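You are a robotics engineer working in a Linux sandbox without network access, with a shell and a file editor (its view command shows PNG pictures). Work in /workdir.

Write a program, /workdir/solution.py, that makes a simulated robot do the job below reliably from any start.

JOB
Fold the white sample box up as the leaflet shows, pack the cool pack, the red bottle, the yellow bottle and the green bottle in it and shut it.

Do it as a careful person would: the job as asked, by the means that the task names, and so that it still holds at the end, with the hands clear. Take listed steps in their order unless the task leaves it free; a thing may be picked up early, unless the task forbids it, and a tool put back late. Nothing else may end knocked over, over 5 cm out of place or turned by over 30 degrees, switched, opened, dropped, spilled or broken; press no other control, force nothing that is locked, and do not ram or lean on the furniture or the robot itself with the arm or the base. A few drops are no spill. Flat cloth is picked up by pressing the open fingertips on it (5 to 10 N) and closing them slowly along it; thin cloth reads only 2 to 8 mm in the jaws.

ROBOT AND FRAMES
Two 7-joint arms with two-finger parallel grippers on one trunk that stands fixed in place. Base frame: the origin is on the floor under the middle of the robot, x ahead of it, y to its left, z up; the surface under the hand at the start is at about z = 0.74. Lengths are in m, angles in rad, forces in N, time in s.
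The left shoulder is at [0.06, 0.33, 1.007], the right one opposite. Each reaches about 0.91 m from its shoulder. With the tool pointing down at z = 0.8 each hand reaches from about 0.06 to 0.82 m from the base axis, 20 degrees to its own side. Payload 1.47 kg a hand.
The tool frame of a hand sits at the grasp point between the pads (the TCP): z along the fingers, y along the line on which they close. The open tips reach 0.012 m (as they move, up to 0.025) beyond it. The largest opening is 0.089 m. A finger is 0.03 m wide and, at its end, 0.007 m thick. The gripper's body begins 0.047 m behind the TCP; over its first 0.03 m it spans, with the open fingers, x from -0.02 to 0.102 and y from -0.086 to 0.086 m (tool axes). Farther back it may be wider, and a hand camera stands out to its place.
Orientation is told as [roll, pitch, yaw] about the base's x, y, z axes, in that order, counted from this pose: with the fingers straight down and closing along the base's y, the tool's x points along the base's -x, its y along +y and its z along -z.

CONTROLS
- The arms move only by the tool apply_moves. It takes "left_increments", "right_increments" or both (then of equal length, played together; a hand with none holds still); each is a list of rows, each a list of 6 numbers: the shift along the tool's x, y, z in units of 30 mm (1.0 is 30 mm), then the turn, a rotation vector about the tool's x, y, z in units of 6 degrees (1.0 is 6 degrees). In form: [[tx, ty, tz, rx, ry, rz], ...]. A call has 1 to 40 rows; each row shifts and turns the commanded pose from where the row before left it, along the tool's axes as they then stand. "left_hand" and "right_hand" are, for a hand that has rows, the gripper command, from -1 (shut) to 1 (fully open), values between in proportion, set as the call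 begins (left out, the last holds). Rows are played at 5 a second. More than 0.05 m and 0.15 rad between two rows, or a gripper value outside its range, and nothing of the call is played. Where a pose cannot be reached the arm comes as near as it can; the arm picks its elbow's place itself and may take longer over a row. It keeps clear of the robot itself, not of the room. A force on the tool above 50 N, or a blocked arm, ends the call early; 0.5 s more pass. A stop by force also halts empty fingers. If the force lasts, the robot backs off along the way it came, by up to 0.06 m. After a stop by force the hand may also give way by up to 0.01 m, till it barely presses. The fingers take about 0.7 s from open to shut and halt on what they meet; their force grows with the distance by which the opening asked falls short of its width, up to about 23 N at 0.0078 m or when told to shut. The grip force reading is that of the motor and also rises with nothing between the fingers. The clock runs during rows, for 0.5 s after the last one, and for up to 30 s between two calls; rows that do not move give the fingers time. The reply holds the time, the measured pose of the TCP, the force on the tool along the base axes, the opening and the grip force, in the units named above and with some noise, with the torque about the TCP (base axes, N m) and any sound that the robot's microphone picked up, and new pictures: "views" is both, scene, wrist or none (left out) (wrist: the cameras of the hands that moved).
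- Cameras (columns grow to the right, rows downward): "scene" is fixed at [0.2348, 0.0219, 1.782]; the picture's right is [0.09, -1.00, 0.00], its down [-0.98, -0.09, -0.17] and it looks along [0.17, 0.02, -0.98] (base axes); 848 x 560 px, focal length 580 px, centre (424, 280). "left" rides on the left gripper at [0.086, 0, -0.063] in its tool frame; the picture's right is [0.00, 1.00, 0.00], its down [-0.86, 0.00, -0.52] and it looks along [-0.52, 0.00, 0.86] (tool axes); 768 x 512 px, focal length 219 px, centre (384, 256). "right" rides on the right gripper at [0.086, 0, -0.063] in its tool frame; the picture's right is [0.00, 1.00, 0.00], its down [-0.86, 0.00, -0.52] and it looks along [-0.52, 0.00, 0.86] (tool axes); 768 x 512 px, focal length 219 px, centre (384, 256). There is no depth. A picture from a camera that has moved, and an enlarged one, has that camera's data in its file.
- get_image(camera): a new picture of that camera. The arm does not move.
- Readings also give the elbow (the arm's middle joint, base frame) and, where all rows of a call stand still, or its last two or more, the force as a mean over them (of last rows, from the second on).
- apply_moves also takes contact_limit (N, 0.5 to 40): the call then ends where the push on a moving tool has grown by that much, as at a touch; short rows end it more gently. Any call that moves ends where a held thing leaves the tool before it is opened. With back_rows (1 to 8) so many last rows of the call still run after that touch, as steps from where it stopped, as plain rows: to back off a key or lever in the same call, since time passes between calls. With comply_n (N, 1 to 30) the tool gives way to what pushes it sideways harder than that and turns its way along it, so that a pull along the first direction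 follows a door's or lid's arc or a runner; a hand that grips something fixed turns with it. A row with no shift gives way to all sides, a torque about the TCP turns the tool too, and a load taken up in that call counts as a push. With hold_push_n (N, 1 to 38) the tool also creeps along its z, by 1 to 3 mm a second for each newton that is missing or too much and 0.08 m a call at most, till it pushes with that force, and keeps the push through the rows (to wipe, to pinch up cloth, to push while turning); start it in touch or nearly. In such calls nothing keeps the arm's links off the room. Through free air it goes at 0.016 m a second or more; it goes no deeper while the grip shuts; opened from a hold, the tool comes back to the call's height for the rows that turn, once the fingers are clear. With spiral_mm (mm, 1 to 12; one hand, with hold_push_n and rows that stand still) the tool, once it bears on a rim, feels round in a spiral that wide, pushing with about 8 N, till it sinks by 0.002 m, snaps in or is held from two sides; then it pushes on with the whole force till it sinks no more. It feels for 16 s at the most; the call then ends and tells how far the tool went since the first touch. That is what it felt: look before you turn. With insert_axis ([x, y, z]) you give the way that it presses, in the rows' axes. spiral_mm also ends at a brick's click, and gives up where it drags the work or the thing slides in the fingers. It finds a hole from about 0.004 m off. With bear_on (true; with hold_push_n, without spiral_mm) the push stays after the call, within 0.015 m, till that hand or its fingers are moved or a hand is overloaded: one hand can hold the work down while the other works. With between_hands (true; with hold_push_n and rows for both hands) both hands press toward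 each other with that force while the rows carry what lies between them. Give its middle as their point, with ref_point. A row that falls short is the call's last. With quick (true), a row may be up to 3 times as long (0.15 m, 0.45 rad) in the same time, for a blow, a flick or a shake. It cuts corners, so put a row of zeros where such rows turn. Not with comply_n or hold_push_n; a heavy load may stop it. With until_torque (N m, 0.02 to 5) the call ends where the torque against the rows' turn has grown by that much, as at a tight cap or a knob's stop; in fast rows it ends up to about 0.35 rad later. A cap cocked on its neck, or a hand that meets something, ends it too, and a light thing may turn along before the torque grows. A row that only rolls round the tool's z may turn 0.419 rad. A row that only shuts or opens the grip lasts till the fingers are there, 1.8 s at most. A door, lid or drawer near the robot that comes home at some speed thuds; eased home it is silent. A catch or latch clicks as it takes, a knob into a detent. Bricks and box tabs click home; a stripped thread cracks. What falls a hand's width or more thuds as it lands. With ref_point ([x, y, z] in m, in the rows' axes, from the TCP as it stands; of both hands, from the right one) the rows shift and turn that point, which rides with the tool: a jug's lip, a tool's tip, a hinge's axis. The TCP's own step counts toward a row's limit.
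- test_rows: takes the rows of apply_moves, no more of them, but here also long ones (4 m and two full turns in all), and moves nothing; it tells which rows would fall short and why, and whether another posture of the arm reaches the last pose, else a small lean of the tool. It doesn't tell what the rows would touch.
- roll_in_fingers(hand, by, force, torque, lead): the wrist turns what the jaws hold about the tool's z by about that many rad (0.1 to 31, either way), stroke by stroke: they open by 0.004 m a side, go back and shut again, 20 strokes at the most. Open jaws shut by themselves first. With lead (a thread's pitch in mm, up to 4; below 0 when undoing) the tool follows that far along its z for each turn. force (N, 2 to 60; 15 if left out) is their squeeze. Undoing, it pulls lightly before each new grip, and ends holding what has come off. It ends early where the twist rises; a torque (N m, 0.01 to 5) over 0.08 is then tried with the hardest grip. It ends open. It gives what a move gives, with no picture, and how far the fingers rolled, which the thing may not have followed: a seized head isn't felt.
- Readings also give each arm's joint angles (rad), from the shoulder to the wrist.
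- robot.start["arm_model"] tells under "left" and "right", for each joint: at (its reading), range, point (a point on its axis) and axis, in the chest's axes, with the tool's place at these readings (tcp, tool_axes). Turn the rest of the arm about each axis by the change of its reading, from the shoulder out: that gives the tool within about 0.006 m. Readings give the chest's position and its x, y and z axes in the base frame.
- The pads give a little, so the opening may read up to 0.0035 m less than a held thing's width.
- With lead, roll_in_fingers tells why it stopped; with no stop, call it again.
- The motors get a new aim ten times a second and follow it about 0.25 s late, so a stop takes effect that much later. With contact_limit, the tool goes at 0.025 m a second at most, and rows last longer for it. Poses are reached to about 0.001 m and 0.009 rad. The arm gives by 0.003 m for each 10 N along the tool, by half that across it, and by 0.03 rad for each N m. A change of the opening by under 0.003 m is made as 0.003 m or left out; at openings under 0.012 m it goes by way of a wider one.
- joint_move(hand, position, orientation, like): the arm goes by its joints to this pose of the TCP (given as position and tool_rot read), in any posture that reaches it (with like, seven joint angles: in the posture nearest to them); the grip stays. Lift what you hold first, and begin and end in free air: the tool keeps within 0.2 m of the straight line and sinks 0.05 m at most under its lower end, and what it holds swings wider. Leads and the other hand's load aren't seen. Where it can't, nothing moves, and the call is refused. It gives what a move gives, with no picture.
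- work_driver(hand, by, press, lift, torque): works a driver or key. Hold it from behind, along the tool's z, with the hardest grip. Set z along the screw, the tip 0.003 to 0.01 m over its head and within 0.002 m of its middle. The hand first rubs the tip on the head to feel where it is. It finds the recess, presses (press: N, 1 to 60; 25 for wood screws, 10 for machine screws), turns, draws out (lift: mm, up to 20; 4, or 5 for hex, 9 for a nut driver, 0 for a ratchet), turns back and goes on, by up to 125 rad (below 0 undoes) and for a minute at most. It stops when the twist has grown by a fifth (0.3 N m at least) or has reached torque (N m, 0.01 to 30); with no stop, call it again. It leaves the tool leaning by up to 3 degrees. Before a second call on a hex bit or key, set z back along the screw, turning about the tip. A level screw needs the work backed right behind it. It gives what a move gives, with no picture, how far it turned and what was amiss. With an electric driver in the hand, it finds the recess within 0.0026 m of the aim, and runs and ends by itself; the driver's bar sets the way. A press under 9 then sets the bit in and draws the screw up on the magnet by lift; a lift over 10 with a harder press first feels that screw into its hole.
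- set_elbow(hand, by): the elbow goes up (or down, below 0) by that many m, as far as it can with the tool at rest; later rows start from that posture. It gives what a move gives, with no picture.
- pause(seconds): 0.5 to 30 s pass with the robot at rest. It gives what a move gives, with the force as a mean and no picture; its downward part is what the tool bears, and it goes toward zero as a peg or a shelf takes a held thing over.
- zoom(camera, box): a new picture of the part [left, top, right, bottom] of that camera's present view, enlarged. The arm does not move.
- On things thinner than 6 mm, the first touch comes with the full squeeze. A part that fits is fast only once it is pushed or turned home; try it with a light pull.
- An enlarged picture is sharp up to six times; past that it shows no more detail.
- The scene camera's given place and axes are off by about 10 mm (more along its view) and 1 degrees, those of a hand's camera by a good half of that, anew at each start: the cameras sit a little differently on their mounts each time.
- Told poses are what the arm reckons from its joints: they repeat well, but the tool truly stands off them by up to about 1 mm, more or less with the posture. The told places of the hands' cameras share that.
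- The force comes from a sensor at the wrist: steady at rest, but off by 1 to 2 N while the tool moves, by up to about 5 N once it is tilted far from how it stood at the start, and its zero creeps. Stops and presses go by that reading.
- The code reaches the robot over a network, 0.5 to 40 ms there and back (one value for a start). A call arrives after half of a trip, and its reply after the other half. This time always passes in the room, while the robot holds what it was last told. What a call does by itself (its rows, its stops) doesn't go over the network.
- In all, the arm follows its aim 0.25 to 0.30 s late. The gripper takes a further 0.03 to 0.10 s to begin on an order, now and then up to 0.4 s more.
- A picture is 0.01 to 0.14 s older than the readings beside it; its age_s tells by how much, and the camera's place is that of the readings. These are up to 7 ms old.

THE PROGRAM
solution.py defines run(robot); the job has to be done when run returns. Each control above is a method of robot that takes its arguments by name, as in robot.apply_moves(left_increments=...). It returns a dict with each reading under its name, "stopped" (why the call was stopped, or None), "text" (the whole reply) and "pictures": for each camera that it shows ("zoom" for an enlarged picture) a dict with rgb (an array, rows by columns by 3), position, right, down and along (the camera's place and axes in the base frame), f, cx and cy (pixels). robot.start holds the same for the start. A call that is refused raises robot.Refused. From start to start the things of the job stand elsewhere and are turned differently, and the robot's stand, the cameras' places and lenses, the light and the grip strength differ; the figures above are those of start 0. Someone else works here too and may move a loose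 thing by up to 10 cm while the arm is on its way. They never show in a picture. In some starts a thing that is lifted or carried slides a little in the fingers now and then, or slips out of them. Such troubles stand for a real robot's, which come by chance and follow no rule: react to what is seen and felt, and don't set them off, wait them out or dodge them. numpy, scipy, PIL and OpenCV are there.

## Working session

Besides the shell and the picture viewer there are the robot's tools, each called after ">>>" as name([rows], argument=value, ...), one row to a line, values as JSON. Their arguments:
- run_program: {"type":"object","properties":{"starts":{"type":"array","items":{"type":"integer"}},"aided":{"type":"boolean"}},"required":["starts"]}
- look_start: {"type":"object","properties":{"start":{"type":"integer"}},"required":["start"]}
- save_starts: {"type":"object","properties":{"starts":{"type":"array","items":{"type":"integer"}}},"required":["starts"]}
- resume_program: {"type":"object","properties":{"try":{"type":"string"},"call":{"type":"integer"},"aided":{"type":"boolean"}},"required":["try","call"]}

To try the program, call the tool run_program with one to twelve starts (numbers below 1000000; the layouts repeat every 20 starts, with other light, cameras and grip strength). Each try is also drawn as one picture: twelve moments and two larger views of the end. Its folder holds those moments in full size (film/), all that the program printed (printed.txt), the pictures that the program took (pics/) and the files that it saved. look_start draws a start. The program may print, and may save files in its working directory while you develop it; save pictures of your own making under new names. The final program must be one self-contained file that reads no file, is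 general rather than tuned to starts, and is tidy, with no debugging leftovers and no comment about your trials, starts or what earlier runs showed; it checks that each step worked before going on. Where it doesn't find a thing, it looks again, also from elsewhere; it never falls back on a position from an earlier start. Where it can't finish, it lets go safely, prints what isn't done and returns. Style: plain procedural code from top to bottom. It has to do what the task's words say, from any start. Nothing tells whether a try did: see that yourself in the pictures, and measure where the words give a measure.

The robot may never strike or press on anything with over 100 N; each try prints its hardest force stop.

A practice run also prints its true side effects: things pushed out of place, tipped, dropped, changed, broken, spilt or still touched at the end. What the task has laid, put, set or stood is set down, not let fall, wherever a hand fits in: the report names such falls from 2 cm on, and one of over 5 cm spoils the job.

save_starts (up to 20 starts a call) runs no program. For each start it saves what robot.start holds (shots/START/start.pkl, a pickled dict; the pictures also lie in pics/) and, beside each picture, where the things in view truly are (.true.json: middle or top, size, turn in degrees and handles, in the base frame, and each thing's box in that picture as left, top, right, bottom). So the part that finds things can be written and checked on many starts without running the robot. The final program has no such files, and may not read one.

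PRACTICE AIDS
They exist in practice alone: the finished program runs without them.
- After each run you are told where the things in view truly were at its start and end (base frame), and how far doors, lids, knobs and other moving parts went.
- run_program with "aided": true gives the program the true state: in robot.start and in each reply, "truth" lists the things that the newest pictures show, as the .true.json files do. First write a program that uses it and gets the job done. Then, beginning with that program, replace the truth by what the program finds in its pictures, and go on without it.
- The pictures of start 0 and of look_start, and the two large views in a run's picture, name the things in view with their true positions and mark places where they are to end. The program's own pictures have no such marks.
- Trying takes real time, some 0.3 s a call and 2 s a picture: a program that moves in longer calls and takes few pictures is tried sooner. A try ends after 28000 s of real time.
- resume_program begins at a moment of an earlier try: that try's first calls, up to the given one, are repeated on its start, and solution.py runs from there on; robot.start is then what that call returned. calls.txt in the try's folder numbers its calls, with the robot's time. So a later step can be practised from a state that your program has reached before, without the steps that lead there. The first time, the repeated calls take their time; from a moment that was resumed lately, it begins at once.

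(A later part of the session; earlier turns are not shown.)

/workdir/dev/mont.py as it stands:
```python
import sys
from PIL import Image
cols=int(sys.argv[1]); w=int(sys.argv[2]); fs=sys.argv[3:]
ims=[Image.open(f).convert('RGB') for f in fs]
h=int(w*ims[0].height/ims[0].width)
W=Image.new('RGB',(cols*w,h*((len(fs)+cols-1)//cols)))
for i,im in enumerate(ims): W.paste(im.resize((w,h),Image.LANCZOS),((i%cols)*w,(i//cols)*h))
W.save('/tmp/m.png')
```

```bash
cd /workdir && cat src/g_tray.py src/h_lid.py
```

```text
# ---------------------------------------------------------------- steps 2 to 5: the tray

UPRIGHT = axes(-UP, EY)
HOLDING = {'left': axes(vec(0.12, 0, -1), EY), 'right': axes(vec(-0.22, 0.3, -1), EY)}
SIGN = {'left': -1, 'right': 1}


def stands_out(rot, way):
    """How far the shut fingers stand out from their middle in this direction."""
    return 15 * abs(way @ rot[:, 0]) + 7 * abs(way @ rot[:, 1])


def hover(poses, grips, clear=75):
    """Bring the hands to poses(), which follows the box, and make sure that the box is still there."""
    for _ in range(4):
        travel(poses(), clear, grips)
        if stayed(list(grips)):
            return
        overview(hands=list(grips))
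    raise Trouble('the box does not stay in sight')


def hold_base(hand, spot, load, worker_tip):
    """Press the base down with one hand, the other waiting above worker_tip."""
    rot = HOLDING[hand]
    tip = vec(*spot, CARD + 0.4 + 0.9 * stands_out(rot, UP))
    for _ in range(3):
        hover(lambda: {hand: on_box(tip + UP * 60, rot), other(hand): on_box(worker_tip + UP * 65, UPRIGHT)},
              dict(left=0, right=0))
        lower(hand, on_box(tip + UP * 8, rot))
        rest = force(hand)
        go(hand, [on_box(tip, rot), on_box(tip - give(hand) @ UP * min(load, 25), rot)], step=4, settle=2)
        for _ in range(4):
            miss = force(hand) - rest - UP * load
            if np.linalg.norm(miss) < 3.5:
                break
            go(hand, shifted(hand, give(hand, 0.4 if load > 25 else 1) @ miss), settle=2)
        S.eased = on_box(tip + UP, rot)
        if stayed(HANDS):
            return
        free_base(hand)
    raise Trouble('the box does not stay in place')


def free_base(hand):
    go(hand, S.eased, step=6)
    go(hand, shifted(hand, UP * 70))


def pry_side(hand):
    """Push a finger against the cut edge of a flat side and lift that edge by friction."""
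    out, width, push = EX * SIGN[hand], 43, 12
    edge = out * (96.5 + width + 7) + UP * 0.4
    lower(hand, on_box(edge + out * 6 + UP * 5, UPRIGHT))
    rest, yields = force(hand), give(hand)
    go(hand, [on_box(edge + out * d - yields @ UP * 4, UPRIGHT) for d in (6, -3.5)], step=3, settle=2)
    for _ in range(6):
        miss = force(hand) - rest - out * push - UP * 2.5
        if fingertips(hand)[2] > 2:
            return
        if fingertips(hand)[2] < -0.4:
            miss[2] = max(miss[2], 0)
        if abs(miss @ out) < 1.8 and abs(miss[2]) < 2.5:
            break
        go(hand, shifted(hand, -out * 2.5 if miss @ out < 3 - push else yields @ miss), settle=2)
    start = aimed_tips(hand) + yields @ (force(hand) - rest)
    for angles in (np.arange(2.5, 13, 2.5), np.arange(15, 46, 2.5)):
        path = []
        for angle in angles:
            radial, rising = out * cos(angle) + UP * sin(angle), UP * cos(angle) - out * sin(angle)
            lead = yields @ (rising * 4.5 * min(1, angle / 13) - radial * push)
            path.append(on_box(start + width * (radial - out) - 1.5 * (rising - UP) + lead, UPRIGHT))
        go(hand, path, step=10, settle=2)
        start = start + 0.7 * yields @ radial * np.clip((force(hand) - rest) @ radial - push, -4, 4)
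    tips = fingertips(hand)
    go(hand, [on_box(tip, UPRIGHT) for tip in (tips + out * 8, edge + out * 5 + UP * tips[2])], step=10)


def fold_side(hand):
    """Fold a side up, and far enough over that it stays up."""
    name, out = hand + ' side', EX * SIGN[hand]
    crease = out * 96.5 + UP * 1.5

    def pushing(angle):
        if angle < 90:
            tip = out * (43 * cos(angle) + 1.5 * sin(angle)) + UP * min(36, 43 * sin(angle) - 9)
        else:
            tip = out * (36 * cos(angle) + 1.5 * sin(angle)) + UP * (36 * sin(angle) - 1.5 * cos(angle))
        return on_box(crease + tip + out * 7, UPRIGHT)

    for _ in range(4):
        hold_base(other(hand), (-55 if hand == 'right' else 30, 15), 30, out * 153)
        if S.box.get(name, 0) < 12:
            pry_side(hand)
        lower(hand, on_box(out * 153 + UP * 3, UPRIGHT))
        go(hand, [pushing(a) for a in (*range(15, 91, 5), *np.linspace(100, 154, 8))], step=12, settle=2)
        go(hand, [pushing(a) for a in np.linspace(154, 90, 5)]
           + [on_box(crease + out * 36 + UP * z, UPRIGHT) for z in (39, 70)], step=15)
        free_base(other(hand))
        S.box[name] = 75
        overview({name: (0, 110), hand + ' front ear': (-20, 5), hand + ' back ear': (-20, 5)})
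        if S.box[name] > 55:
            return
    raise Trouble(f'the {name} does not stay up')


def sweep_ear(hand, end, start):
    """With the box held, swing an ear in: end is -1 for the front, 1 for the back."""
    s = SIGN[hand]

    def pushing(angle, off=0):
        along, inward = cos(angle) * end * EY - sin(angle) * s * EX, -sin(angle) * end * EY - cos(angle) * s * EX
        tip = vec(96.5 * s, 65.8 * end, 7) + 34 * along - inward * (1.5 + off + stands_out(UPRIGHT, inward))
        return on_box(tip, UPRIGHT)

    position, rot = pushing(0, start)
    go(hand, (position + UP * 60, rot), 0)
    lower(hand, (position, rot))
    go(hand, [pushing(a) for a in range(0, 171, 10)], step=12, settle=2)
    go(hand, [pushing(a) for a in range(150, 69, -20)] + [(pushing(70)[0] + UP * 70, rot)])


def fold_front_ear(hand):
    name = hand + ' front ear'
    for _ in range(3):
        hold_base(other(hand), (-45 if hand == 'right' else 25, 25), 20, vec(146 * SIGN[hand], -100, 7))
        sweep_ear(hand, -1, 33)
        free_base(other(hand))
        S.box[name] = 88
        overview({name: (0, 120), hand + ' side': (35, 100)})
        if S.box[name] > 70:
            return
    raise Trouble(f'the {name} does not stay in')


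def side_pinch(pitch, z=7):
    """The left hand's hold on the left side, with the blank's front pitched up."""
    pivot, tilt = vec(0, 115, 0), turn(EX, -pitch)
    return on_box(pivot + tilt @ (vec(-96.5, 12, z) - pivot), tilt @ UPRIGHT, CARD)


def raise_front():
    """Tip the blank up by its left side, get a finger under the front wall and raise that."""
    def finger(y, z, lean):
        return on_box(vec(20, y, z), axes(vec(0, sin(lean), -cos(lean)), EX))

    def under(pitch, angle, lean, depth):
        pivot = vec(0, 115, 0)
        _, y, z = pivot + turn(EX, -pitch) @ (vec(0, -69 - 90.3 * cos(angle), 90.3 * sin(angle)) - pivot)
        half = 13 + 0.3 * max(0, depth - 33)
        return finger(y - half * cos(lean) + depth * sin(lean), z - half * sin(lean) - depth * cos(lean), lean)

    hover(lambda: dict(left=side_pinch(0, 70), right=on_box(vec(135, -30, 70), UPRIGHT)), dict(left=50, right=0))
    lower('left', (side_pinch(0, 8)[0] - box_axes() @ EX * 3.5, side_pinch(0)[1]))
    go('left', side_pinch(0, 8), 0, step=1, settle=2)
    if not 0.5 < opening('left') < 6:
        raise Trouble('the left side is not in the fingers')
    lower('right', on_box(vec(135, -30, 32), UPRIGHT))
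    go('right', on_box(vec(103, -30, 32), UPRIGHT), step=8, settle=2)
    go('right', [on_box(vec(115, -30, z), UPRIGHT) for z in (32, 80)] + [finger(-185, 70, 30)])
    lower('right', finger(-178, 8, 30))
    go('left', side_pinch(11), step=6, swing=3, settle=2)
    go('right', under(11, 0, 30, 43), step=8, settle=2)
    pitches = (9.5, 8, 6.5, 5, 3.5, 2, 0)
    move(dict(left=[side_pinch(p) for p in pitches],
              right=[under(p, 35 * (1 - p / 11), 30, 43) for p in pitches]), step=5, settle=2)
    go('left', shifted('left', -give('left') @ UP * 22), step=3, settle=2)
    go('right', [under(0, *stage) for stage in ((42, 25, 40), (50, 18, 34), (58, 10, 28), (66, 0, 20),
                                                (74, 0, 18), (82, 0, 18))] + [finger(-77.5, 75, 0)],
       step=8, swing=4.5, settle=2)
    S.box.update({'front': 87, 'top': 6, 'inner': 5, 'left side': 90, 'right side': 75})
    track(HANDS)


def roll_front():
    """Roll the raised wall over the ears and down inside with one finger of the right hand. Its other
    finger keeps the right side upright, and in the end the two grip that side. False if they do not."""
    span = 80

    def finger(y, z, side=97, push=(0, 0)):
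        tilt = np.degrees(np.arcsin(max(0, z - 30) / span))
        middle = vec(side - span / 2 * cos(tilt), y, z - span / 2 * sin(tilt)) + yields @ vec(0, *push)
        return on_box(middle, axes(vec(-sin(tilt), 0, -cos(tilt)), EY), span)

    def over(angle, radius, side):
        return finger(-84 + radius * sin(angle) - 1.5 * cos(angle), 44.7 + radius * cos(angle) + 1.5 * sin(angle),
                      side, (4 * cos(angle), -5 * sin(angle)))

    def inside(angle, radius, side, push):
        return finger(-48.5 + radius * cos(angle) + 1.5 * sin(angle), 46 - radius * sin(angle), side, push)

    yields = give('right')
    go('right', [on_box(vec(20, y, z), axes(-UP, EX)) for y, z in ((-110, 66), (-160, 50))], step=15)
    go('right', finger(-172, 50, 113), span, settle=2)
    yields = give('right')
    go('right', [finger(-85.5 - 90.3 * cos(a), 90.3 * sin(a) - 17, 113) for a in range(40, 91, 10)],
       step=10, settle=2)
    go('right', [over(*stage, 113) for stage in ((10, 32), (20, 34), (30, 37), (40, 40))], step=8, settle=2)
    go('right', [over(*stage, 97) for stage in ((45, 41.5), (50, 43), (60, 46))] + [finger(-20, 63, 97, (1, -5))],
       step=8, settle=2)
    rest = force('right')
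    for pose in [finger(y, z, 97, (-1, -4)) for y, z in ((-22, 55), (-25, 50), (-26, 46))] + [
            inside(15, 27, 98, (-2, -4)), inside(30, 30, 98, (-3, -5)),
            inside(42, 32, 136.5, (-4, -5)), inside(57, 35, 136.5, (-4, -4))]:
        go('right', pose, step=5, settle=2)
        if force('right')[2] - rest[2] > 14:
            return False
    go('right', on_box(vec(96.5, -26, 8), UPRIGHT, CARD), 0, step=2, settle=4)
    return 0.5 < opening('right') < 8


def front_pinch(hand, z=9, pitch=0, box=None):
    """A hand's hold on the front wall, with the box's back pitched up."""
    pivot, tilt = vec(0, -70.5, 0), turn(EX, pitch)
    return on_box(pivot + tilt @ (vec(50 * SIGN[hand], -65.6, z) - pivot), tilt @ axes(-UP, EX * SIGN[hand]), 9, box=box)


def leave_front(hand):
    grip(hand, 30, 2)
    go(hand, shifted(hand, UP * 66))


def squeeze_front():
    """Pinch the inner wall flat against the ears with the left hand."""
    travel({'left': front_pinch('left', 80)}, 70, {'left': 82})
    track(HANDS, {'inner': (20, 100)})
    go('left', front_pinch('left', 80))
    lower('left', front_pinch('left', 11.5))
    go('left', front_pinch('left', 10), 36, settle=2)
    for _ in range(6):
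        go('left', front_pinch('left', 8), 0, settle=5)
        if 6 < opening('left') < 11.5:
            leave_front('left')
            S.box.update(front=90, top=78, inner=101)
            return
        grip('left', opening('left') + 6)
    raise Trouble('the front wall does not close up')


def seat_front(x):
    """Press the front wall's top, so that its tabs snap into their slots."""
    def pressing(z, load=0):
        return on_box(vec(x, -65.6, z) - give('right') @ UP * load, axes(-UP, EX))

    hover(lambda: {'right': pressing(75)}, {'right': 0})
    go('right', pressing(75))
    lower('right', pressing(52))
    go('right', pressing(46.2, 22), step=3, settle=2)
    go('right', [pressing(48), pressing(60)], step=6)


def lock_front():
    S.clicks = 0
    for _ in range(3):
        if roll_front():
            break
        go('right', shifted('right', UP * 70), 80, step=15)
        go('right', on_box(vec(20, -90, 110), axes(-UP, EX)), 0)
    else:
        raise Trouble('the front wall does not roll over')
    grip('left', 30)
    go('left', shifted('left', vec(-10, 0, 60)))
    S.box.update({'front': 88, 'top': 94, 'inner': 43, 'left side': 90, 'right side': 90,
                  'left front ear': 90, 'right front ear': 90})
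    S.box.update(zip('xy', box_point(-5 * EY)))
    squeeze_front()
    go('left', shifted('left', vec(-60, 0, 50)))
    grip('right', 20)
    go('right', shifted('right', UP * 70))
    for x in (30, 0, 55):
        if S.clicks < 2:
            seat_front(x)
    if S.clicks < 2:
        raise Trouble('the tabs did not click home')
    S.locked = {'front': 89.5, 'top': 82, 'inner': 97, 'left side': 89, 'right side': 89,
                'left front ear': 90, 'right front ear': 90}
    S.box.update(S.locked)


# ---------------------------------------------------------------- steps 6 to 8: the back and the lid

LID_ROOM = np.vstack([OUTLINE[OUTLINE[:, 1] > 110], [(x, y, 0) for x in (-140, 140) for y in (-70, 0, 60, 100)]])
LID_PLACE = vec(430, 220, -92)


def take_front(hand):
    hover(lambda: {hand: front_pinch(hand, 72)}, {hand: 40})
    go(hand, front_pinch(hand, 72))
    lower(hand, front_pinch(hand))
    grip(hand, 0)
    if not 6 < opening(hand) < 13:
        raise Trouble('the front wall is not in the fingers')


def turn_tray():
    """Slide the tray round by its front wall, till both hands reach the lid."""
    goal = best_place(LID_ROOM, LID_PLACE)
    travel({'right': on_box(vec(150, 80, 100), UPRIGHT, box=box_at(goal))}, 90, {'right': 0})
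    take_front('left')
    way = goal - place_of(S.box)
    go('left', [front_pinch('left', 10, box=box_at(goal - share * way)) for share in np.linspace(0.8, 0, 5)],
       step=12, swing=3.5)
    S.box = box_at(goal)
    go('left', front_pinch('left'), settle=2)


def fold_back_ear(hand):
    """With the other hand on the front wall, swing a back ear in."""
    name = hand + ' back ear'
    for _ in range(3):
        travel({hand: on_box(vec(135 * SIGN[hand], 85, 80), UPRIGHT)}, 80, {hand: 0})
        track(HANDS)
        sweep_ear(hand, 1, 27)
        S.box[name] = 88
        go(hand, watching(hand, 130), settle=1)
        track(HANDS, {name: (0, 120)})
        if S.box[name] > 70:
            return
    raise Trouble(f'the {name} does not stay in')


def fold_back_ears():
    turn_tray()
    fold_back_ear('right')
    leave_front('left')
    travel({'left': on_box(vec(-150, 30, 100), UPRIGHT)}, 80, {'left': 0})
    take_front('right')
    fold_back_ear('left')


def wing_pinch(hand, angle=0, lean=0, back=0):
    """A hand's hold on a wing folded by angle, with the lid leaning forward from upright."""
    s = SIGN[hand]
    rot, crease = axes(vec(-s * sin(15), 0, -cos(15)), -s * EX), vec(92 * s, 69, 44.5)
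    fold = turn(EX, lean) @ turn(UP, -s * angle)
    return on_box(crease + fold @ (vec(21 * s, 0, 85.5) - back * rot[:, 2]), fold @ rot, CARD)


def flap_pinch(angle=0, back=0):
    """The left hand's hold on the flap of the upright lid."""
    rot, fold = axes(vec(sin(50), 0, -cos(50)), -UP), turn(EX, angle)
    return on_box(vec(0, 69, 172.8) + fold @ (vec(-60, 0, 19) - back * rot[:, 2]), fold @ rot, CARD)


def pinch_card(hand, pose, name):
    lower(hand, pose)
    grip(hand, 0)
    if not 0.5 < opening(hand) < 6:
        raise Trouble(f'the {name} is not in the fingers')


def raise_back():
    """Tip the tray forward, get a finger under the left wing and raise the back wall by the lid."""
    def open_at(x, y, z):
        return on_box(vec(-x, y, z), axes(vec(sin(40), 0, -cos(40)), EX), OPEN)

    def under(angle, x=125):
        return open_at(x, 24.6 + 140 * cos(angle), max(11.5, 140 * sin(angle) - 9.6 - (138.5 - x) * 1.19))

    travel({'left': open_at(160, 164.6, 80)}, 90, {'left': OPEN})
    lower('left', open_at(155, 164.6, 12))
    go('right', front_pinch('right', pitch=11), step=6, swing=3, settle=2)
    go('left', under(0), step=8, settle=2)
    move(dict(left=[under(a) for a in (15, 18, 21, 24)], right=[front_pinch('right', pitch=p) for p in (8, 5, 2, 0)]),
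         step=6, settle=2)
    go('right', shifted('right', -give('right') @ UP * 5))
    go('left', [under(35, 124), under(48, 121), under(60, 119), wing_pinch('left')], step=12, swing=4, settle=2)
    pinch_card('left', wing_pinch('left'), 'left wing')
    go('left', [wing_pinch('left', lean=lean) for lean in (6, 12)], step=8, swing=3, settle=2); peek('lean', ('scene', 'right'))
    go('left', [wing_pinch('left', lean=lean) for lean in (6, 0)], step=8, swing=3, settle=2); peek('back', ('scene', 'right'))
    S.box.update(back=85, lid=5)


def crease(hand, hold, most, rest):
    """Fold what the hand holds well over, and ease it back to where it stays by itself."""
    go(hand, [hold(angle) for angle in np.linspace(0, most, 12)[1:]], swing=5.5, settle=2); peek('most', ('scene', 'right'))
    go(hand, [hold(angle) for angle in np.linspace(most, rest, 5)[1:]], settle=2); peek('rest', ('scene', 'right'))


def fold_wings_and_flap():
    """Stand the lid upright by its wings, fold these and the flap in, and let the lid lean back."""
    leave_front('right'); peek('left holds', ('scene', 'right'))
    go('right', [on_box(vec(150, -30, 190), UPRIGHT), wing_pinch('right', back=70)], 50)
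    pinch_card('right', wing_pinch('right'), 'right wing')
    for hand in ('right', 'left'):
        crease(hand, lambda angle: wing_pinch(hand, angle), 105, 50)
    grip('left', 40, 1)
    go('left', [wing_pinch('left', 50, back=90), flap_pinch(back=80)])
    pinch_card('left', flap_pinch(), 'flap')
    crease('left', flap_pinch, 108, 55)
    grip('left', 30, 1)
    go('left', [flap_pinch(55, 80), on_box(vec(-140, -60, 150), axes(-UP, vec(-1, 0.3, 0)))])
    S.box.update({'left wing': 50, 'right wing': 50, 'flap': 55})
    away = wing_pinch('right', 50, back=90)
    take_front('left'); report('taken')
    grip('right', 50, 2); peek('open', ('scene', 'right'))
    go('right', away, step=15)
    leave_front('left')
    S.box.update(back=42, lid=0)
    overview({'back': (20, 70), 'lid': (-15, 20), 'left wing': (35, 65), 'right wing': (35, 65)})
```

```bash
cd /workdir && cat src/i_items.py src/j_pack.py src/k_shut.py src/y_main.py t/steps.py t/nopeek.py
```

```text
# ---------------------------------------------------------------- finding what is to be packed

def make_item(tint, body, rounding, length):
    """A rounded block of this tint (logarithms of red, green and blue) with a cap that makes up its length."""
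    return SimpleNamespace(tint=np.array(tint), half=np.array(body) / 2, rounding=rounding, length=length,
                           cap=(length - body[0]) / 2)


ITEMS = {'cool pack': make_item((-0.67, 0.08, 0.59), (99, 46.5, 19), 5.5, 99),
         'red bottle': make_item((0.68, -0.31, -0.37), (64.3, 30, 30), 5.3, 83),
         'yellow bottle': make_item((0.42, 0.29, -0.71), (64.3, 30, 30), 5.3, 83),
         'green bottle': make_item((-0.32, 0.38, -0.06), (64.3, 30, 30), 5.3, 83)}
AROUND = np.array([toward(angle)[:2] for angle in range(0, 360, 10)])


def patches(view, tint):
    """The outlines of a view's patches of this tint, drawn half way up their edges."""
    rgb = cv2.GaussianBlur(view.rgb.astype(np.float32), (0, 0), 0.6) + 8
    colour = np.log(rgb / np.median(rgb[view.clear > 0.5], 0))
    colour -= colour.mean(2, keepdims=True)
    share = colour @ tint / (tint @ tint)
    amiss = np.linalg.norm(colour - share[..., None] * tint, axis=2) / np.linalg.norm(tint)
    contrast = np.exp(tint) - np.exp(tint).mean()
    for level in (0.5, 0.7):
        labels, _ = ndimage.label(ndimage.binary_opening((share > level) & (amiss < 0.3 * share + 0.08)))
        for index, window in enumerate(ndimage.find_objects(labels), 1):
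            window = tuple(slice(max(0, part.start - 8), part.stop + 8) for part in window)
            core = labels[window] == index
            if not 40 < core.sum() < 40000:
                continue
            away = ndimage.distance_transform_edt(~core)
            strength = rgb[window] / np.median(rgb[window][(away > 3) & (away < 8)], 0) @ contrast
            excess = np.where(away < 3, strength - 0.5 * ndimage.maximum_filter(strength * core, 5), -1)
            fine = cv2.resize(excess, None, fx=3, fy=3) > 0
            fine &= cv2.resize(away, None, fx=3, fy=3) < 2.4
            if fine.any():
                corners = cv2.convexHull(np.argwhere(fine)[:, ::-1].astype(np.float32))[:, 0]
                yield (corners + 0.5) / 3 + (window[1].start, window[0].start)


def fit_item(view, outline, kind, expected, foot=5):
    """The place of a thing of this kind whose coloured body has this outline in the view."""
    eye, rot = camera(view)
    reach = AROUND @ (outline - view.centre).T
    usable = sample(view.clear, outline[reach.argmax(1)]) > 0.5
    planes = unit(np.c_[AROUND, -reach.max(1) / view.f][usable]) @ rot.T
    flat = on_plane(view, outline, foot + kind.half[2])[:, :2].astype(np.float32)
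    middle, sides, yaw = cv2.minAreaRect(flat)
    if usable.mean() < 0.6 or not 1.3 < max(sides) / kind.half[0] < 3.6 or not 1.2 < min(sides) / kind.half[1] < 5:
        return None

    def misses(place):
        local = planes @ turn(UP, place[3])
        centre = planes @ (place[:3] + UP * kind.half[2] - eye)
        body = centre - kind.cap * local[:, 0] + abs(local) @ (kind.half - kind.rounding) + kind.rounding
        neck = centre + local[:, 0] * (kind.half[0] - kind.cap + 5) + 9 * np.hypot(*local[:, 1:].T)
        most = np.maximum(body, neck) if kind.cap else body
        return np.r_[np.maximum(body, 0) + np.minimum(most, 0), (place[2] - foot) * pixel / 4]

    pixel = np.linalg.norm(vec(*middle, foot) - eye) / view.f
    yaw += 90 * (sides[0] < sides[1])
    fits = [least_squares(misses, [*(middle + kind.cap * toward(way)[:2]), foot, way], loss='soft_l1', f_scale=pixel)
            for way in (yaw, yaw + 180)]
    things = [SimpleNamespace(at=fit.x[:3], yaw=wrap(fit.x[3]), miss=abs(fit.fun).mean() / pixel) for fit in fits]
    return max(things, key=lambda thing: cap_evidence(view, kind, thing) - 0.02 * thing.miss + (
        expected is not None and np.linalg.norm((thing.at - expected.at)[:2]) < 12 and cos(thing.yaw - expected.yaw) > 0))


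def cap_evidence(view, kind, thing):
    """How strongly the place of a bottle's cap is lined along the bottle."""
    grid = np.mgrid[32:41:1.0, -15:15.1:1.0].reshape(2, -1).T
    top = np.c_[grid, 15 + np.sqrt(np.maximum(0, 121 - grid[:, 1] ** 2))]
    light = sample(view.light.min(2), project(view, thing.at + top @ turn(UP, thing.yaw).T)).reshape(9, -1)
    return bool(kind.cap) * np.median(abs(np.diff(light, axis=1)).mean(1))


def spot_item(view, name, expected=None):
    """The thing of this name, where the view shows it, or None."""
    kind = ITEMS[name]
    things = [fit_item(view, outline, kind, expected) for outline in patches(view, kind.tint)]
    things = [thing for thing in things if thing and thing.miss < 1.2 and -35 < thing.at[2] < 45
              and np.linalg.norm(thing.at - view.position) < 480]
    return min(things, key=lambda thing: thing.miss + abs(thing.at[2] - 5) / 30, default=None)


# ---------------------------------------------------------------- packing

BOARD = 8
LOW = 5


def on_tray(points):
    return (points - (S.box['x'], S.box['y'], 0)) @ box_axes()


def note_items(view, names=ITEMS):
    """Update where these things lie from a view; give the names of those that it shows."""
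    seen = {name: thing for name in names for thing in [spot_item(view, name, S.laid.get(name))] if thing}
    for thing in seen.values():
        inside = (abs(on_tray(thing.at)[:2]) < (96, 66)).all()
        if thing.at[2] < 14:
            thing.at[2] = CARD if inside else BOARD if thing.at[2] > 3 else 0
    S.things.update(seen)
    return list(seen)


def look_for(name, near=None):
    spots = [vec(490, -120), box_point(0 * UP), vec(380, -270), vec(630, -100), vec(400, 30), vec(600, -280)]
    for spot in ([] if near is None else [near]) + spots:
        fly('right', lookout('right', spot, 300), OPEN)
        if name in note_items(snap('right')):
            return
    raise Trouble(f'the {name} is not to be seen')


def footprint(name):
    thing, kind = S.things[name], ITEMS[name]
    corners = vec(kind.length / 2, kind.half[1], 0) * [(1, 1, 0), (1, -1, 0), (-1, 1, 0), (-1, -1, 0)]
    return thing.at + corners @ turn(UP, thing.yaw).T


def grasp(name, hold, height):
    """The pose that takes a thing in this hold, with the fingertips so high above its foot."""
    thing = S.things[name]
    side = toward(thing.yaw + 90 * hold.by_ends)
    return thing.at + UP * (height + tip_reach(hold.width)), axes(-UP, side * np.sign(side @ hold.side))


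def finger_room(name, hold):
    """How far the open fingers stay from the other things and from the box's walls."""
    position, rot = grasp(name, hold, 0)
    fingers = position + np.array([(x, s * (hold.gap / 2 + 3.5), 0) for s in (-1, 1) for x in (-13, 0, 13)]) @ rot.T
    room = [abs((abs(on_tray(fingers)[:, :2]) - (96.5, 65.5)).max(1)).min() - 4]
    for neighbour, thing in S.things.items():
        if neighbour != name:
            local = (fingers - thing.at) @ turn(UP, thing.yaw)
            room.append((abs(local[:, :2]) - (ITEMS[neighbour].length / 2, ITEMS[neighbour].half[1])).max(1).min())
    return min(room) - 3.5


def choose_hold(name):
    """A bottle is taken by its ends where there is room, so that it can be laid close to the others."""
    thing, kind = S.things[name], ITEMS[name]
    holds = [SimpleNamespace(by_ends=by_ends, width=width, gap=min(OPEN, width + spare),
                             side=toward(thing.yaw + 90 * by_ends + flip))
             for by_ends, width in ((True, kind.length), (False, 2 * kind.half[1])) if width < OPEN - 4
             for spare in (20, 8) for flip in (0, 180)]
    holds.sort(key=lambda hold: abs(roll_of('right', grasp(name, hold, 0))) / 40
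               - 10 * min(finger_room(name, hold), 2) - 10 * hold.by_ends - hold.gap / 100)
    for hold in holds:
        if all(posture_for('right', grasp(name, hold, height)) is not None for height in (LOW, 60)):
            return hold
    raise Trouble(f'the {name} is out of reach')


def held(hold):
    return -5 < opening('right') - hold.width < 4


def pick(name):
    """Take hold of a thing; give the hold, or None if that failed."""
    for count in range(6):
        if name not in S.things:
            look_for(name)
        hold, before = choose_hold(name), S.things[name]
        fly('right', grasp(name, hold, 58), hold.gap)
        view = snap('right')
        if not note_items(view, [name]):
            look_for(name, before.at)
        elif (np.linalg.norm((S.things[name].at - before.at)[:2]) < 12
              and abs(sin(S.things[name].yaw - before.yaw)) < 0.2 and finger_room(name, hold) > -count):
            break
        else:
            note_items(view)
    else:
        raise Trouble(f'the {name} does not stay in sight')
    go('right', grasp(name, hold, 40), settle=2)
    if go('right', grasp(name, hold, LOW), step=20, settle=2, touch=4):
        grip('right', 0)
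        if held(hold):
            return hold
        grip('right', hold.gap)
    go('right', shifted('right', UP * 50))
    return None


def carry(hold, path):
    return go('right', path, step=22, swing=6, settle=1, carrying=True) and held(hold)


def put(name, hold, edge):
    """Carry the held thing low over the side wall and set it down right of edge. False if it was lost."""
    x = edge + ITEMS[name].half[1] + (0 if hold.by_ends or edge < -70 else 6)
    rot = axes(-UP, -EX if hold.by_ends else EY)

    def over(x, height):
        return on_box(vec(x, 2, height + LOW), rot, hold.width)

    position, taken = S.aim['right']
    stops = [over(170, 48), over(140, 53)] if on_tray(position)[0] > 170 else []
    stops.append(over(x, 53))
    if not (carry(hold, (vec(*position[:2], max(position[2] + 20, stops[0][0][2])), taken))
            and carry(hold, way_to('right', stops[0], 0)[1:3] + stops)):
        return False
    before = S.box
    if track(['right']) and apart(before, S.box) < 8:
        S.box = before
    report('over')
    for shift in (0, 5, 10):
        if not carry(hold, over(x + shift, 53)):
            return False
        go('right', over(x + shift, CARD), step=20, settle=2, touch=3, carrying=True)
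        if fingertips('right')[2] < CARD + LOW + 14:
            break
        go('right', shifted('right', UP * 30))
    else:
        raise Trouble(f'there is no room for the {name}')
    grip('right', hold.width + 6)
    go('right', shifted('right', UP * 62), step=15)
    yaw = S.things[name].yaw + heading(S.aim['right'][1][:, 0]) - heading(taken[:, 0])
    S.things[name] = S.laid[name] = SimpleNamespace(at=box_point(vec(x + shift, 2, CARD)), yaw=wrap(yaw))
    return True


def look_in():
    """Look into the box from above; give the names of the things that are seen."""
    travel({'right': on_box(vec(0, -60, 130), axes(vec(0, 0.2, -1), EY))}, 90, {'right': OPEN})
    if not track(['right']):
        overview(hands=['right'])
    return note_items(snap('right'))


def packed(name, edge=86):
    """Whether a thing lies flat in the box, clear of the lid's wings and flap, and left of edge."""
    x, y, z = on_tray(footprint(name)).T
    return z.max() < 12 and -86 < x.min() and x.max() < min(edge, 86) and -55 < y.min() and y.max() < 66


def pack_item(name, edge):
    """Lay a thing in the box right of edge, and see that it lies there."""
    for _ in range(5):
        hold = pick(name)
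        if not hold:
            continue
        if put(name, hold, edge):
            near, seen = S.things[name].at, look_in()
        else:
            near, seen = S.aim['right'][0], []
            go('right', shifted('right', UP * 40), OPEN, settle=3)
        if name not in seen:
            look_for(name, near)
        report_item(name)
        if packed(name, edge + 2 * ITEMS[name].half[1] + 14):
            return
    raise Trouble(f'the {name} could not be laid in the box')


def pack():
    S.things, S.laid, edge = {}, {}, -77
    fly('left', on_box(vec(-230, 0, 170), axes(-UP, vec(-1, 1, 0))), 32, 110)
    for name in ITEMS:
        pack_item(name, edge)
        edge = on_tray(footprint(name))[:, 0].max() + 4


# ---------------------------------------------------------------- step 9: shutting the box

def lid_point(back, lid, along, inward, x=0):
    """A point so far along the lid from its crease and so far in from it."""
    return vec(x, 69 + 43 * cos(back) + along * cos(back + lid) - inward * sin(back + lid),
               1.5 + 43 * sin(back) + along * sin(back + lid) + inward * cos(back + lid))


def wing_push(hand, back, lid, wing, twist=35, off=0):
    """The half open fingers behind a wing: one presses it in, the other lies on the lid's edge."""
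    s, gap = SIGN[hand], 32
    rot = turn(EY, 35 * s) @ axes(-UP, vec(sin(twist) * s, cos(twist), 0))
    rear = np.sign(rot[1, 1])
    normal = lid_point(back, lid, 0, 1) - lid_point(back, lid, 0, 0)
    inward = -rear * gap * normal @ rot[:, 1] - max(0, 30 * normal @ rot[:, 0]) - 1.5 if twist == 35 else 17
    x = 89.4 + (inward * cos(wing) + 1.5) / sin(wing) + 7 * max(0, sin(twist - wing)) + off
    return on_box(lid_point(back, lid, 100, inward, s * x), rot, gap, (-15, -rear * gap / 2))


def push_wings(stages, **how):
    move({hand: [wing_push(hand, *stage) for stage in stages] for hand in HANDS}, settle=2, **how)


def tuck_wings():
    """Bring the lid up and over with both hands, its wings pressed in so that they pass inside the sides."""
    def above():
        poses = {hand: wing_push(hand, 45, 0, 50, 90, 45) for hand in HANDS}
        return {hand: (position + UP * 60, rot) for hand, (position, rot) in poses.items()}

    hover(above, dict(left=32, right=32), 150); report('above')
    push_wings([(45, 0, 50, 90, 35), (24, 0, 50, 90, 30)])
    push_wings([(24, 0, 50, 90), (35, 0, 50, 90), (48, 2, 50, 90), (60, 4, 52, 90), (72, 5, 54, 90),
                (83, 7, 56, 90)], step=12); peek('b83', ('scene', 'left', 'right'))
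    push_wings([(84, 7, 65, 78), (85, 7, 75, 64), (86, 8, 86, 50), (87, 8, 97)], step=8, swing=4.5); peek('b87', ('scene', 'left', 'right'))
    for angles in ((12, 20, 28, 36), (44, 52, 58), (64, 69)):
        push_wings([(90, lid, 97) for lid in angles], step=8); peek('l%d' % angles[-1], ('scene', 'left', 'right'))
    push_wings([(90, 69, 97, 35, 5)], step=4)
    S.box.update({'back': 85, 'lid': 68, 'left wing': 87, 'right wing': 87})
    S.box.update(zip('xy', box_point(-5 * EY)))
    track(HANDS, {'lid': (55, 80)})


def straddle(slope, back=0, up=0):
    """The left hand's open fingers astride the lid's crease: one behind the box, one on the lid."""
    gap, rot = 80, turn(EX, -slope - 7) @ axes(-UP, -EX)
    height = 44.5 + (1.5 - 1.5 * sin(slope) - gap * sin(7)) / cos(slope)
    return on_box(vec(0, 70.5 + back, height + up), rot, gap, (0, np.sign(rot[1, 1]) * gap / 2))


def tuck_flap():
    """With the left hand backing the box, press the flap in and the lid down till the flap is behind the wall."""
    def finger(tip):
        return on_box(tip + 12 * EX, turn(EY, 15) @ turn(EX, 15) @ axes(-UP, -EY), point=(-15, 0))

    def on_flap(slope, angle):
        return finger(lid_point(90, 90 - slope, 128.3 + 21.5 * cos(angle) + 1.5 * sin(angle),
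                                21.5 * sin(angle) - 1.5 * cos(angle)) + 3.5 * EY)

    go('left', [shifted('left', vec(-10, 0, 40)), straddle(21, 15, 40)])
    go('left', straddle(21, 15, 12), 80, settle=2)
    go('left', [straddle(21, 15), straddle(21, 0.5)], step=4, settle=2); peek('backed', ('scene', 'left', 'right'))
    go('right', [shifted('right', vec(15, 0, 40)), on_box(vec(120, -90, 110), axes(-UP, vec(-1, 0.3, 0))),
                 finger(vec(0, -95, 100))], 0, settle=1)
    track(HANDS, {'lid': (55, 80), 'flap': (45, 70)}); report('front')
    lower('right', finger(vec(0, -92, 72)))
    move(dict(left=straddle(21, 0.5), right=[finger(vec(0, -78, 72))] + [on_flap(22, a) for a in (80, 92, 105)]),
         step=4, settle=2); peek('tuck', ('scene', 'left', 'right'))
    for slopes in ((20, 18), (16, 14), (13, 11.5)):
        move(dict(left=[straddle(slope, 0.5, -2.5) for slope in slopes],
                  right=[on_flap(slope, 105) for slope in slopes]), step=4, settle=2); peek('e%d' % slopes[-1], ('scene', 'left', 'right'))
    go('right', [finger(vec(0, -70, 52)), finger(vec(0, -80, 85))], step=10)
    go('left', [shifted('left', vec(*by)) for by in ((0, 4, 12), (0, 29, 62), (-200, 29, 130))])
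    S.box.update(back=87, lid=80, flap=92)


def press_lid():
    """Press the lid's front down till it is flush. False if it does not go."""
    def pressing(z):
        return on_box(vec(0, -43, z + 1.8), turn(EY, 15) @ axes(-UP, -EY))

    go('right', pressing(95), settle=2)
    track(['right'], {'lid': (65, 95)}); report('press')
    flush = go('right', pressing(46.5), step=20, settle=2, touch=12); peek('pressed', ('scene', 'right'))
    go('right', pressing(100), step=10)
    return flush


def shut():
    tuck_wings(); report('tucked'); save('tucked')
    tuck_flap()
    press_lid()
    S.box.update(lid=91, flap=88)
    overview({'lid': (65, 100)})
def begin(robot):
    S.robot, S.last, S.clicks, S.locked = robot, robot.start, 0, {}
    S.mounts, S.mount_doubt = {(hand, k): 0.0 for hand in HANDS for k in range(6)}, 5
    S.arms = {hand: read_arm(robot.start, hand) for hand in HANDS}
    S.aim = {hand: read_pose(robot.start, hand) for hand in HANDS}
    S.views = [make_view(robot.start, hand) for hand in HANDS]


STEPS = [('laid', lay_out), ('cal', calibrate), ('rs', lambda: fold_side('right')), ('ls', lambda: fold_side('left')),
         ('le', lambda: fold_front_ear('left')), ('re', lambda: fold_front_ear('right')), ('raised', lambda: raise_front()), ('front', lambda: lock_front()),
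         ('ears', lambda: fold_back_ears()), ('back', lambda: raise_back()), ('wings', lambda: fold_wings_and_flap()), ('packed', lambda: pack()), ('shut', lambda: shut())]
D.peek = HANDS; D.show = ['back', 'lid', 'left wing', 'right wing', 'flap', 'left back ear', 'right back ear']
D.peek = ()
```

```bash
cd /workdir && cat t/devlog.py t/lib.py t/show.py; ls runs/065_start2
```

```text
# ================= dev only
import pickle, builtins, time as _time, traceback
np.set_printoptions(precision=1, suppress=True, linewidth=170)
D = SimpleNamespace(calls=0, truth={}, fresh={})
def print(*a):
    with open('log.txt', 'a') as f: builtins.print(*a, file=f)
class Proxy:
    def __init__(s, robot):
        s.r = robot; s.start = robot.start; s.Refused = robot.Refused; s.note(robot.start, 'start')
    def note(s, r, name):
        D.fresh = {t['name'].replace('white sample ', ''): t for t in r.get('truth') or []} if r.get('pictures') else D.fresh
        if r.get('pictures'):
            D.truth.update(D.fresh)
            pickle.dump(dict(reply={k: v for k, v in {**getattr(S, 'last', {}), **r}.items() if k != 'pictures'}, pics={k: {a: b for a, b in p.items() if a != 'rgb'} for k, p in r['pictures'].items()},
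                             box=getattr(S, 'box', None), mounts=getattr(S, 'mounts', None), table=getattr(S, 'table', 740.)), open('v%03d.pkl' % D.calls, 'wb'))
        if r.get('stopped'): print('   [%d] STOP' % D.calls, r['stopped'][:90])
        if r.get('heard'): print('   [%d] HEARD' % D.calls, r['heard'])
    def __getattr__(s, name):
        def call(**kw):
            r = getattr(s.r, name)(**kw); D.calls += 1; s.note(r, name); trace(name, kw, r); return r
        return call
TN = {'front': 'front wall', 'top': 'wall top', 'inner': 'inner wall', 'back': 'back wall', 'lid': 'lid', 'flap': 'lid flap', 'left wing': 'left lid wing', 'right wing': 'right lid wing'}
PIV = {'box left side': (-96.5, 0), 'box right side': (96.5, 0), 'box front wall': (0, -69), 'box back wall': (0, 69)}
def true_box(T):
    if 'box' not in T: return None
    b = T['box']; A = [(0, 0)]; B = [b['centre'][:2]]; y = b['yaw']
    for k, v in PIV.items():
        if k in T: A.append(v); B.append(T[k]['pivot'][:2])
    A = np.array(A, float); B = 1000*np.array(B)
    if len(A) > 3:
        H = (A-A.mean(0)).T @ (B-B.mean(0)); y += np.clip(wrap(np.degrees(np.arctan2(H[0, 1]-H[1, 0], H[0, 0]+H[1, 1]))-y), -0.5, 0.5)*0.7
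    c = (B - A @ turn(UP, y)[:2, :2].T).mean(0)
    out = dict(x=c[0], y=c[1], yaw=y)
    for k in PANELS:
        if 'box '+TN.get(k, k) in T and 'now' in T['box '+TN.get(k, k)]: out[k] = T['box '+TN.get(k, k)]['now']
    return out
def short(k): return ''.join(w[0] for w in k.split()) if ' ' in k else k
def report(tag=''):
    b = getattr(S, 'box', None); t = true_box(D.fresh); s = '[%d] t%.0f %s' % (D.calls, S.last['time'], tag)
    if b:
        s += ' box %.0f %.0f %.1f seen %.2f' % (b['x'], b['y'], b['yaw'], b.get('seen', 0))
        if t: s += ' err %s %.1f' % (vec(b['x']-t['x'], b['y']-t['y'], 0) @ box_axes()[:, :2], wrap(b['yaw']-t['yaw']))
        s += ' ' + ' '.join('%s %.0f/%s' % (short(k), b.get(k, 0), '%.0f' % t[k] if t and k in t else '?') for k in PANELS if abs(b.get(k, 0)) > 2 or (t and abs(t.get(k, 0)) > 2))
    print(s)
def save(name):
    st = {k: v for k, v in vars(S).items() if k not in ('robot', 'views')}
    st['last'] = {k: v for k, v in S.last.items() if k != 'pictures'}
    pickle.dump((st, D.calls), open('S_%s.pkl' % name, 'wb'))
def load(robot, path):
    st, D.calls = pickle.load(open(path, 'rb')); S.locked = {}; vars(S).update(st); S.robot = Proxy(robot); S.views = []

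def stages(robot, steps, frm=None, upto=None):
    """frm: 'runs/046_start6:cal'"""
    names = [n for n, _ in steps]
    if frm:
        d, n = frm.split(':'); load(robot, '/workdir/runs/%s/S_%s.pkl' % (d, n)); steps = steps[names.index(n)+1:]
    else: begin(Proxy(robot))
    try:
        for n, f in steps:
            f(); report(n); save(n)
            if n == upto: break
    except Exception:
        print(traceback.format_exc()[-700:]); builtins.print('FAILED in', n, D.calls, traceback.format_exc().splitlines()[-1]); snap('left'); snap('right'); report('failed')

def trace(name, kw, r):
    import sys
    fr = sys._getframe(2); st = []
    while fr and len(st) < 3:
        if fr.f_code.co_name not in ('move', 'go', 'grip', 'snap', '<listcomp>', '<lambda>', 'stages', 'run'): st.append('%s:%d' % (fr.f_code.co_name, fr.f_lineno))
        fr = fr.f_back
        if fr and fr.f_code.co_name == 'stages': break
    s = '%d %s' % (D.calls, '<'.join(st))
    if 'time' in r:
        keep = S.last; S.last = r
        if getattr(S, 'box', None):
            for h in HANDS:
                if h+'_increments' in kw or kw.get('hand') == h or max(map(abs, r[h+'_force'])) > 3:
                    s += ' | %s%s tip%s F%s g%.1f' % (h[0].upper(), len(kw.get(h+'_increments', [])), fingertips(h), force(h), opening(h))
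        S.last = keep
        if r.get('stopped'): s += ' STOP'
        extra = [l for l in r.get('text', '').splitlines() if 'short' in l or 'reach' in l]
        if extra: s += ' SHORT %s %s %s' % (extra, np.round(r['left_joint angles'], 2).tolist(), np.round(r['right_joint angles'], 2).tolist())
    elif r.get('truth') and getattr(S, 'box', None):
        t = true_box(D.fresh)
        if t: s += ' %s true %s %.1f ' % (kw.get('camera'), vec(t['x']-S.box['x'], t['y']-S.box['y'], 0) @ box_axes()[:, :2], wrap(t['yaw']-S.box['yaw'])) + ' '.join('%s %.0f' % (short(k), t[k]) for k in PANELS if abs(t.get(k, 0)) > 2)
    open('trace.txt', 'a').write(s+'\n')

def peek(tag='', cams=('scene',)):
    if not D.peek: return
    T = {}
    for c in cams: S.robot.get_image(camera=c); T.update(D.fresh)
    t = true_box(T) or {}
    print(tag, ' '.join('%s%s F%s' % (h[0].upper(), fingertips(h), force(h)) for h in HANDS if h in D.peek),
          vec(t['x']-S.box['x'], t['y']-S.box['y'], 0) @ box_axes()[:, :2] if t else '', ' '.join('%s %.0f' % (short(k), T['box '+TN.get(k, k)]['now']) for k in D.show if 'box '+TN.get(k, k) in T))
D.peek = ('right',); D.show = list(PANELS)[1:]

def report_item(name):
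    th = S.things[name]; t = D.fresh.get(name); s = '[%d] %s at %s %.0f miss %.2f' % (D.calls, name, on_tray(th.at), wrap(th.yaw-S.box['yaw']), getattr(th, 'miss', -1))
    if t: s += ' true %s %.0f tilt %s' % (on_tray(1000*np.array(t['centre'])-UP*740), wrap(t['yaw']-S.box['yaw']), t['tilt'])
    print(s)

def arm_gap(r):
    P = {}
    for h in HANDS:
        p, rot, pts, _ = arm_at(h, r[h+'_joint angles']); P[h] = []
        for nm, a, b in (('up', pts[0], pts[3]), ('fore', pts[3], pts[5]), ('wrist', pts[5], pts[6]), ('flange', pts[6], p-rot[:, 2]*120)):
            P[h] += [(nm, a+(b-a)*t) for t in np.linspace(0, 1, 12)]
    A, B = (np.array([q for _, q in P[h]]) for h in HANDS); d = np.linalg.norm(A[:, None]-B[None], axis=2); i, j = np.unravel_index(d.argmin(), d.shape)
    return '%.0f %s/%s' % (d[i, j], P['left'][i][0], P['right'][j][0])
import glob, json, pickle, time, numpy as np
from PIL import Image
exec(''.join(open(f).read() for f in sorted(glob.glob('/workdir/src/[a-y]_*.py'))))
np.set_printoptions(precision=2, suppress=True, linewidth=170)
def reset():
    S.table = 740.0; S.mounts = {(h, k): 0.0 for h in HANDS for k in range(6)}; S.mount_doubt = 5
reset()
def truth(n):
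    T = {}
    for c in ('scene', 'left', 'right'):
        for t in json.load(open(f'/workdir/shots/{n}/pics/000_{c}.true.json'))['things']: T[t['name']] = t
    return T
def start(n): return pickle.load(open(f'/workdir/shots/{n}/start.pkl', 'rb'))
def draw(view, box, name, k=2, crop=True):
    im = cv2.resize(view.rgb, None, fx=k, fy=k, interpolation=cv2.INTER_CUBIC)
    m = cv2.resize(view.clear, None, fx=k, fy=k) < 0.5
    im[m] = im[m]*[0.6, 0.6, 0.6]+[60, 0, 60]
    mounts = box if ('left', 0) in box else None
    idx, found, across, w = match_edges(view, box, mounts, 2)
    px = project(view, placed_rims(box)[0][idx], mounts)
    for p, f, a, s in zip(px, found, across, w):
        ok = s > 0.3 and abs((p-f) @ a) < 1
        cv2.circle(im, tuple(int(v) for v in ((p*k-0.5)*16).round()), 18, (0, 200, 0) if ok else (255, 0, 0), -1, cv2.LINE_AA, 4)
    if crop and len(px):
        c = (px.min(0)+px.max(0))/2*k; r = max((px.max(0)-px.min(0))*[1, 1.5])*k/2+30
        Image.fromarray(im).crop((c[0]-r, c[1]-r/1.5, c[0]+r, c[1]+r/1.5)).save(name)
    else: Image.fromarray(im).save(name)
_d = open('/workdir/t/devlog.py').read()
exec(_d[_d.index("TN = {"):_d.index("def report")])
def rec(run, n):
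    """view(s) saved at call n of a run"""
    d = pickle.load(open(f'{run}/v{n:03d}.pkl', 'rb')); out = {}
    if run not in rec.idx: rec.idx[run] = {(tuple(np.round(j['position'], 4)), round(j['age_s'], 3), round(j['f'])): f for f in glob.glob(run+'/pics/*.json') if 'true' not in f for j in [json.load(open(f))]}
    for k, p in d['pics'].items():
        if k == 'scene': continue
        f = rec.idx[run].get((tuple(np.round(p['position'], 4)), round(p['age_s'], 3), round(p['f'])))
        if f is None: f = min(rec.idx[run].items(), key=lambda kv: np.linalg.norm(np.array(kv[0][0])-p['position'])+abs(kv[0][1]-p['age_s'])*1e-2+abs(kv[0][2]-p['f']))[1]
        p['rgb'] = np.array(Image.open(f[:-4]+'png').convert('RGB'))
        v = make_view({**d['reply'], 'pictures': {k: p}}, k); v.d = d; v.n = n; v.file = f[:-4]+'png'
        v.T = {t['name'].replace('white sample ', ''): t for t in d['reply'].get('truth') or []}; v.true = true_box(v.T); out[k] = v
    return list(out.values())
rec.idx = {}
def recs(run): return [v for f in sorted(glob.glob(run+'/v*.pkl')) for v in rec(run, int(f.split('/v')[-1][:-4]))]
def err(b, t): return np.r_[vec(b['x']-t['x'], b['y']-t['y'], 0) @ turn(UP, t['yaw'])[:, :2], wrap(b['yaw']-t['yaw'])]
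import sys
exec(open('/workdir/t/lib.py').read())
run = sys.argv[1]; files = []
for n in sys.argv[2:]:
    for v in rec('/workdir/runs/'+run, int(n)):
        S.mounts = v.d['mounts']; S.mount_doubt = 2; v = [w for w in rec('/workdir/runs/'+run, int(n)) if w.hand == v.hand][0]
        b = v.d['box']; draw(v, b, '/tmp/s%s.png' % n); files.append('/tmp/s%s.png' % n)
        f = fit_box([v], b, {}, (2,)); print(n, v.hand, 'seen %.2f merit %.0f' % (f['seen'], f['merit']))
import os; os.system('python3 /workdir/dev/mont.py 2 750 ' + ' '.join(files))
S_back.pkl
S_cal.pkl
S_ears.pkl
S_front.pkl
S_laid.pkl
S_le.pkl
S_ls.pkl
S_raised.pkl
S_re.pkl
S_rs.pkl
S_wings.pkl
calls.txt
film
film.png
log.txt
pics
printed.txt
solution.py
trace.txt
v000.pkl
v005.pkl
v006.pkl
v008.pkl
v011.pkl
v013.pkl
v020.pkl
v022.pkl
v029.pkl
v031.pkl
v033.pkl
v034.pkl
v036.pkl
v038.pkl
v039.pkl
v041.pkl
v042.pkl
v044.pkl
v045.pkl
v049.pkl
v050.pkl
v064.pkl
v065.pkl
v067.pkl
v068.pkl
v072.pkl
v073.pkl
v087.pkl
v088.pkl
v090.pkl
v091.pkl
v094.pkl
v095.pkl
v103.pkl
v104.pkl
v106.pkl
v107.pkl
v110.pkl
v111.pkl
v119.pkl
v120.pkl
v122.pkl
v123.pkl
v135.pkl
v136.pkl
v153.pkl
v154.pkl
v165.pkl
v167.pkl
v169.pkl
v176.pkl
v183.pkl
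v184.pkl
v190.pkl
v191.pkl
v196.pkl
v201.pkl
v202.pkl
v208.pkl
v209.pkl
v239.pkl
v241.pkl
v243.pkl
v252.pkl
v253.pkl
v260.pkl
v264.pkl
v270.pkl
v271.pkl
```

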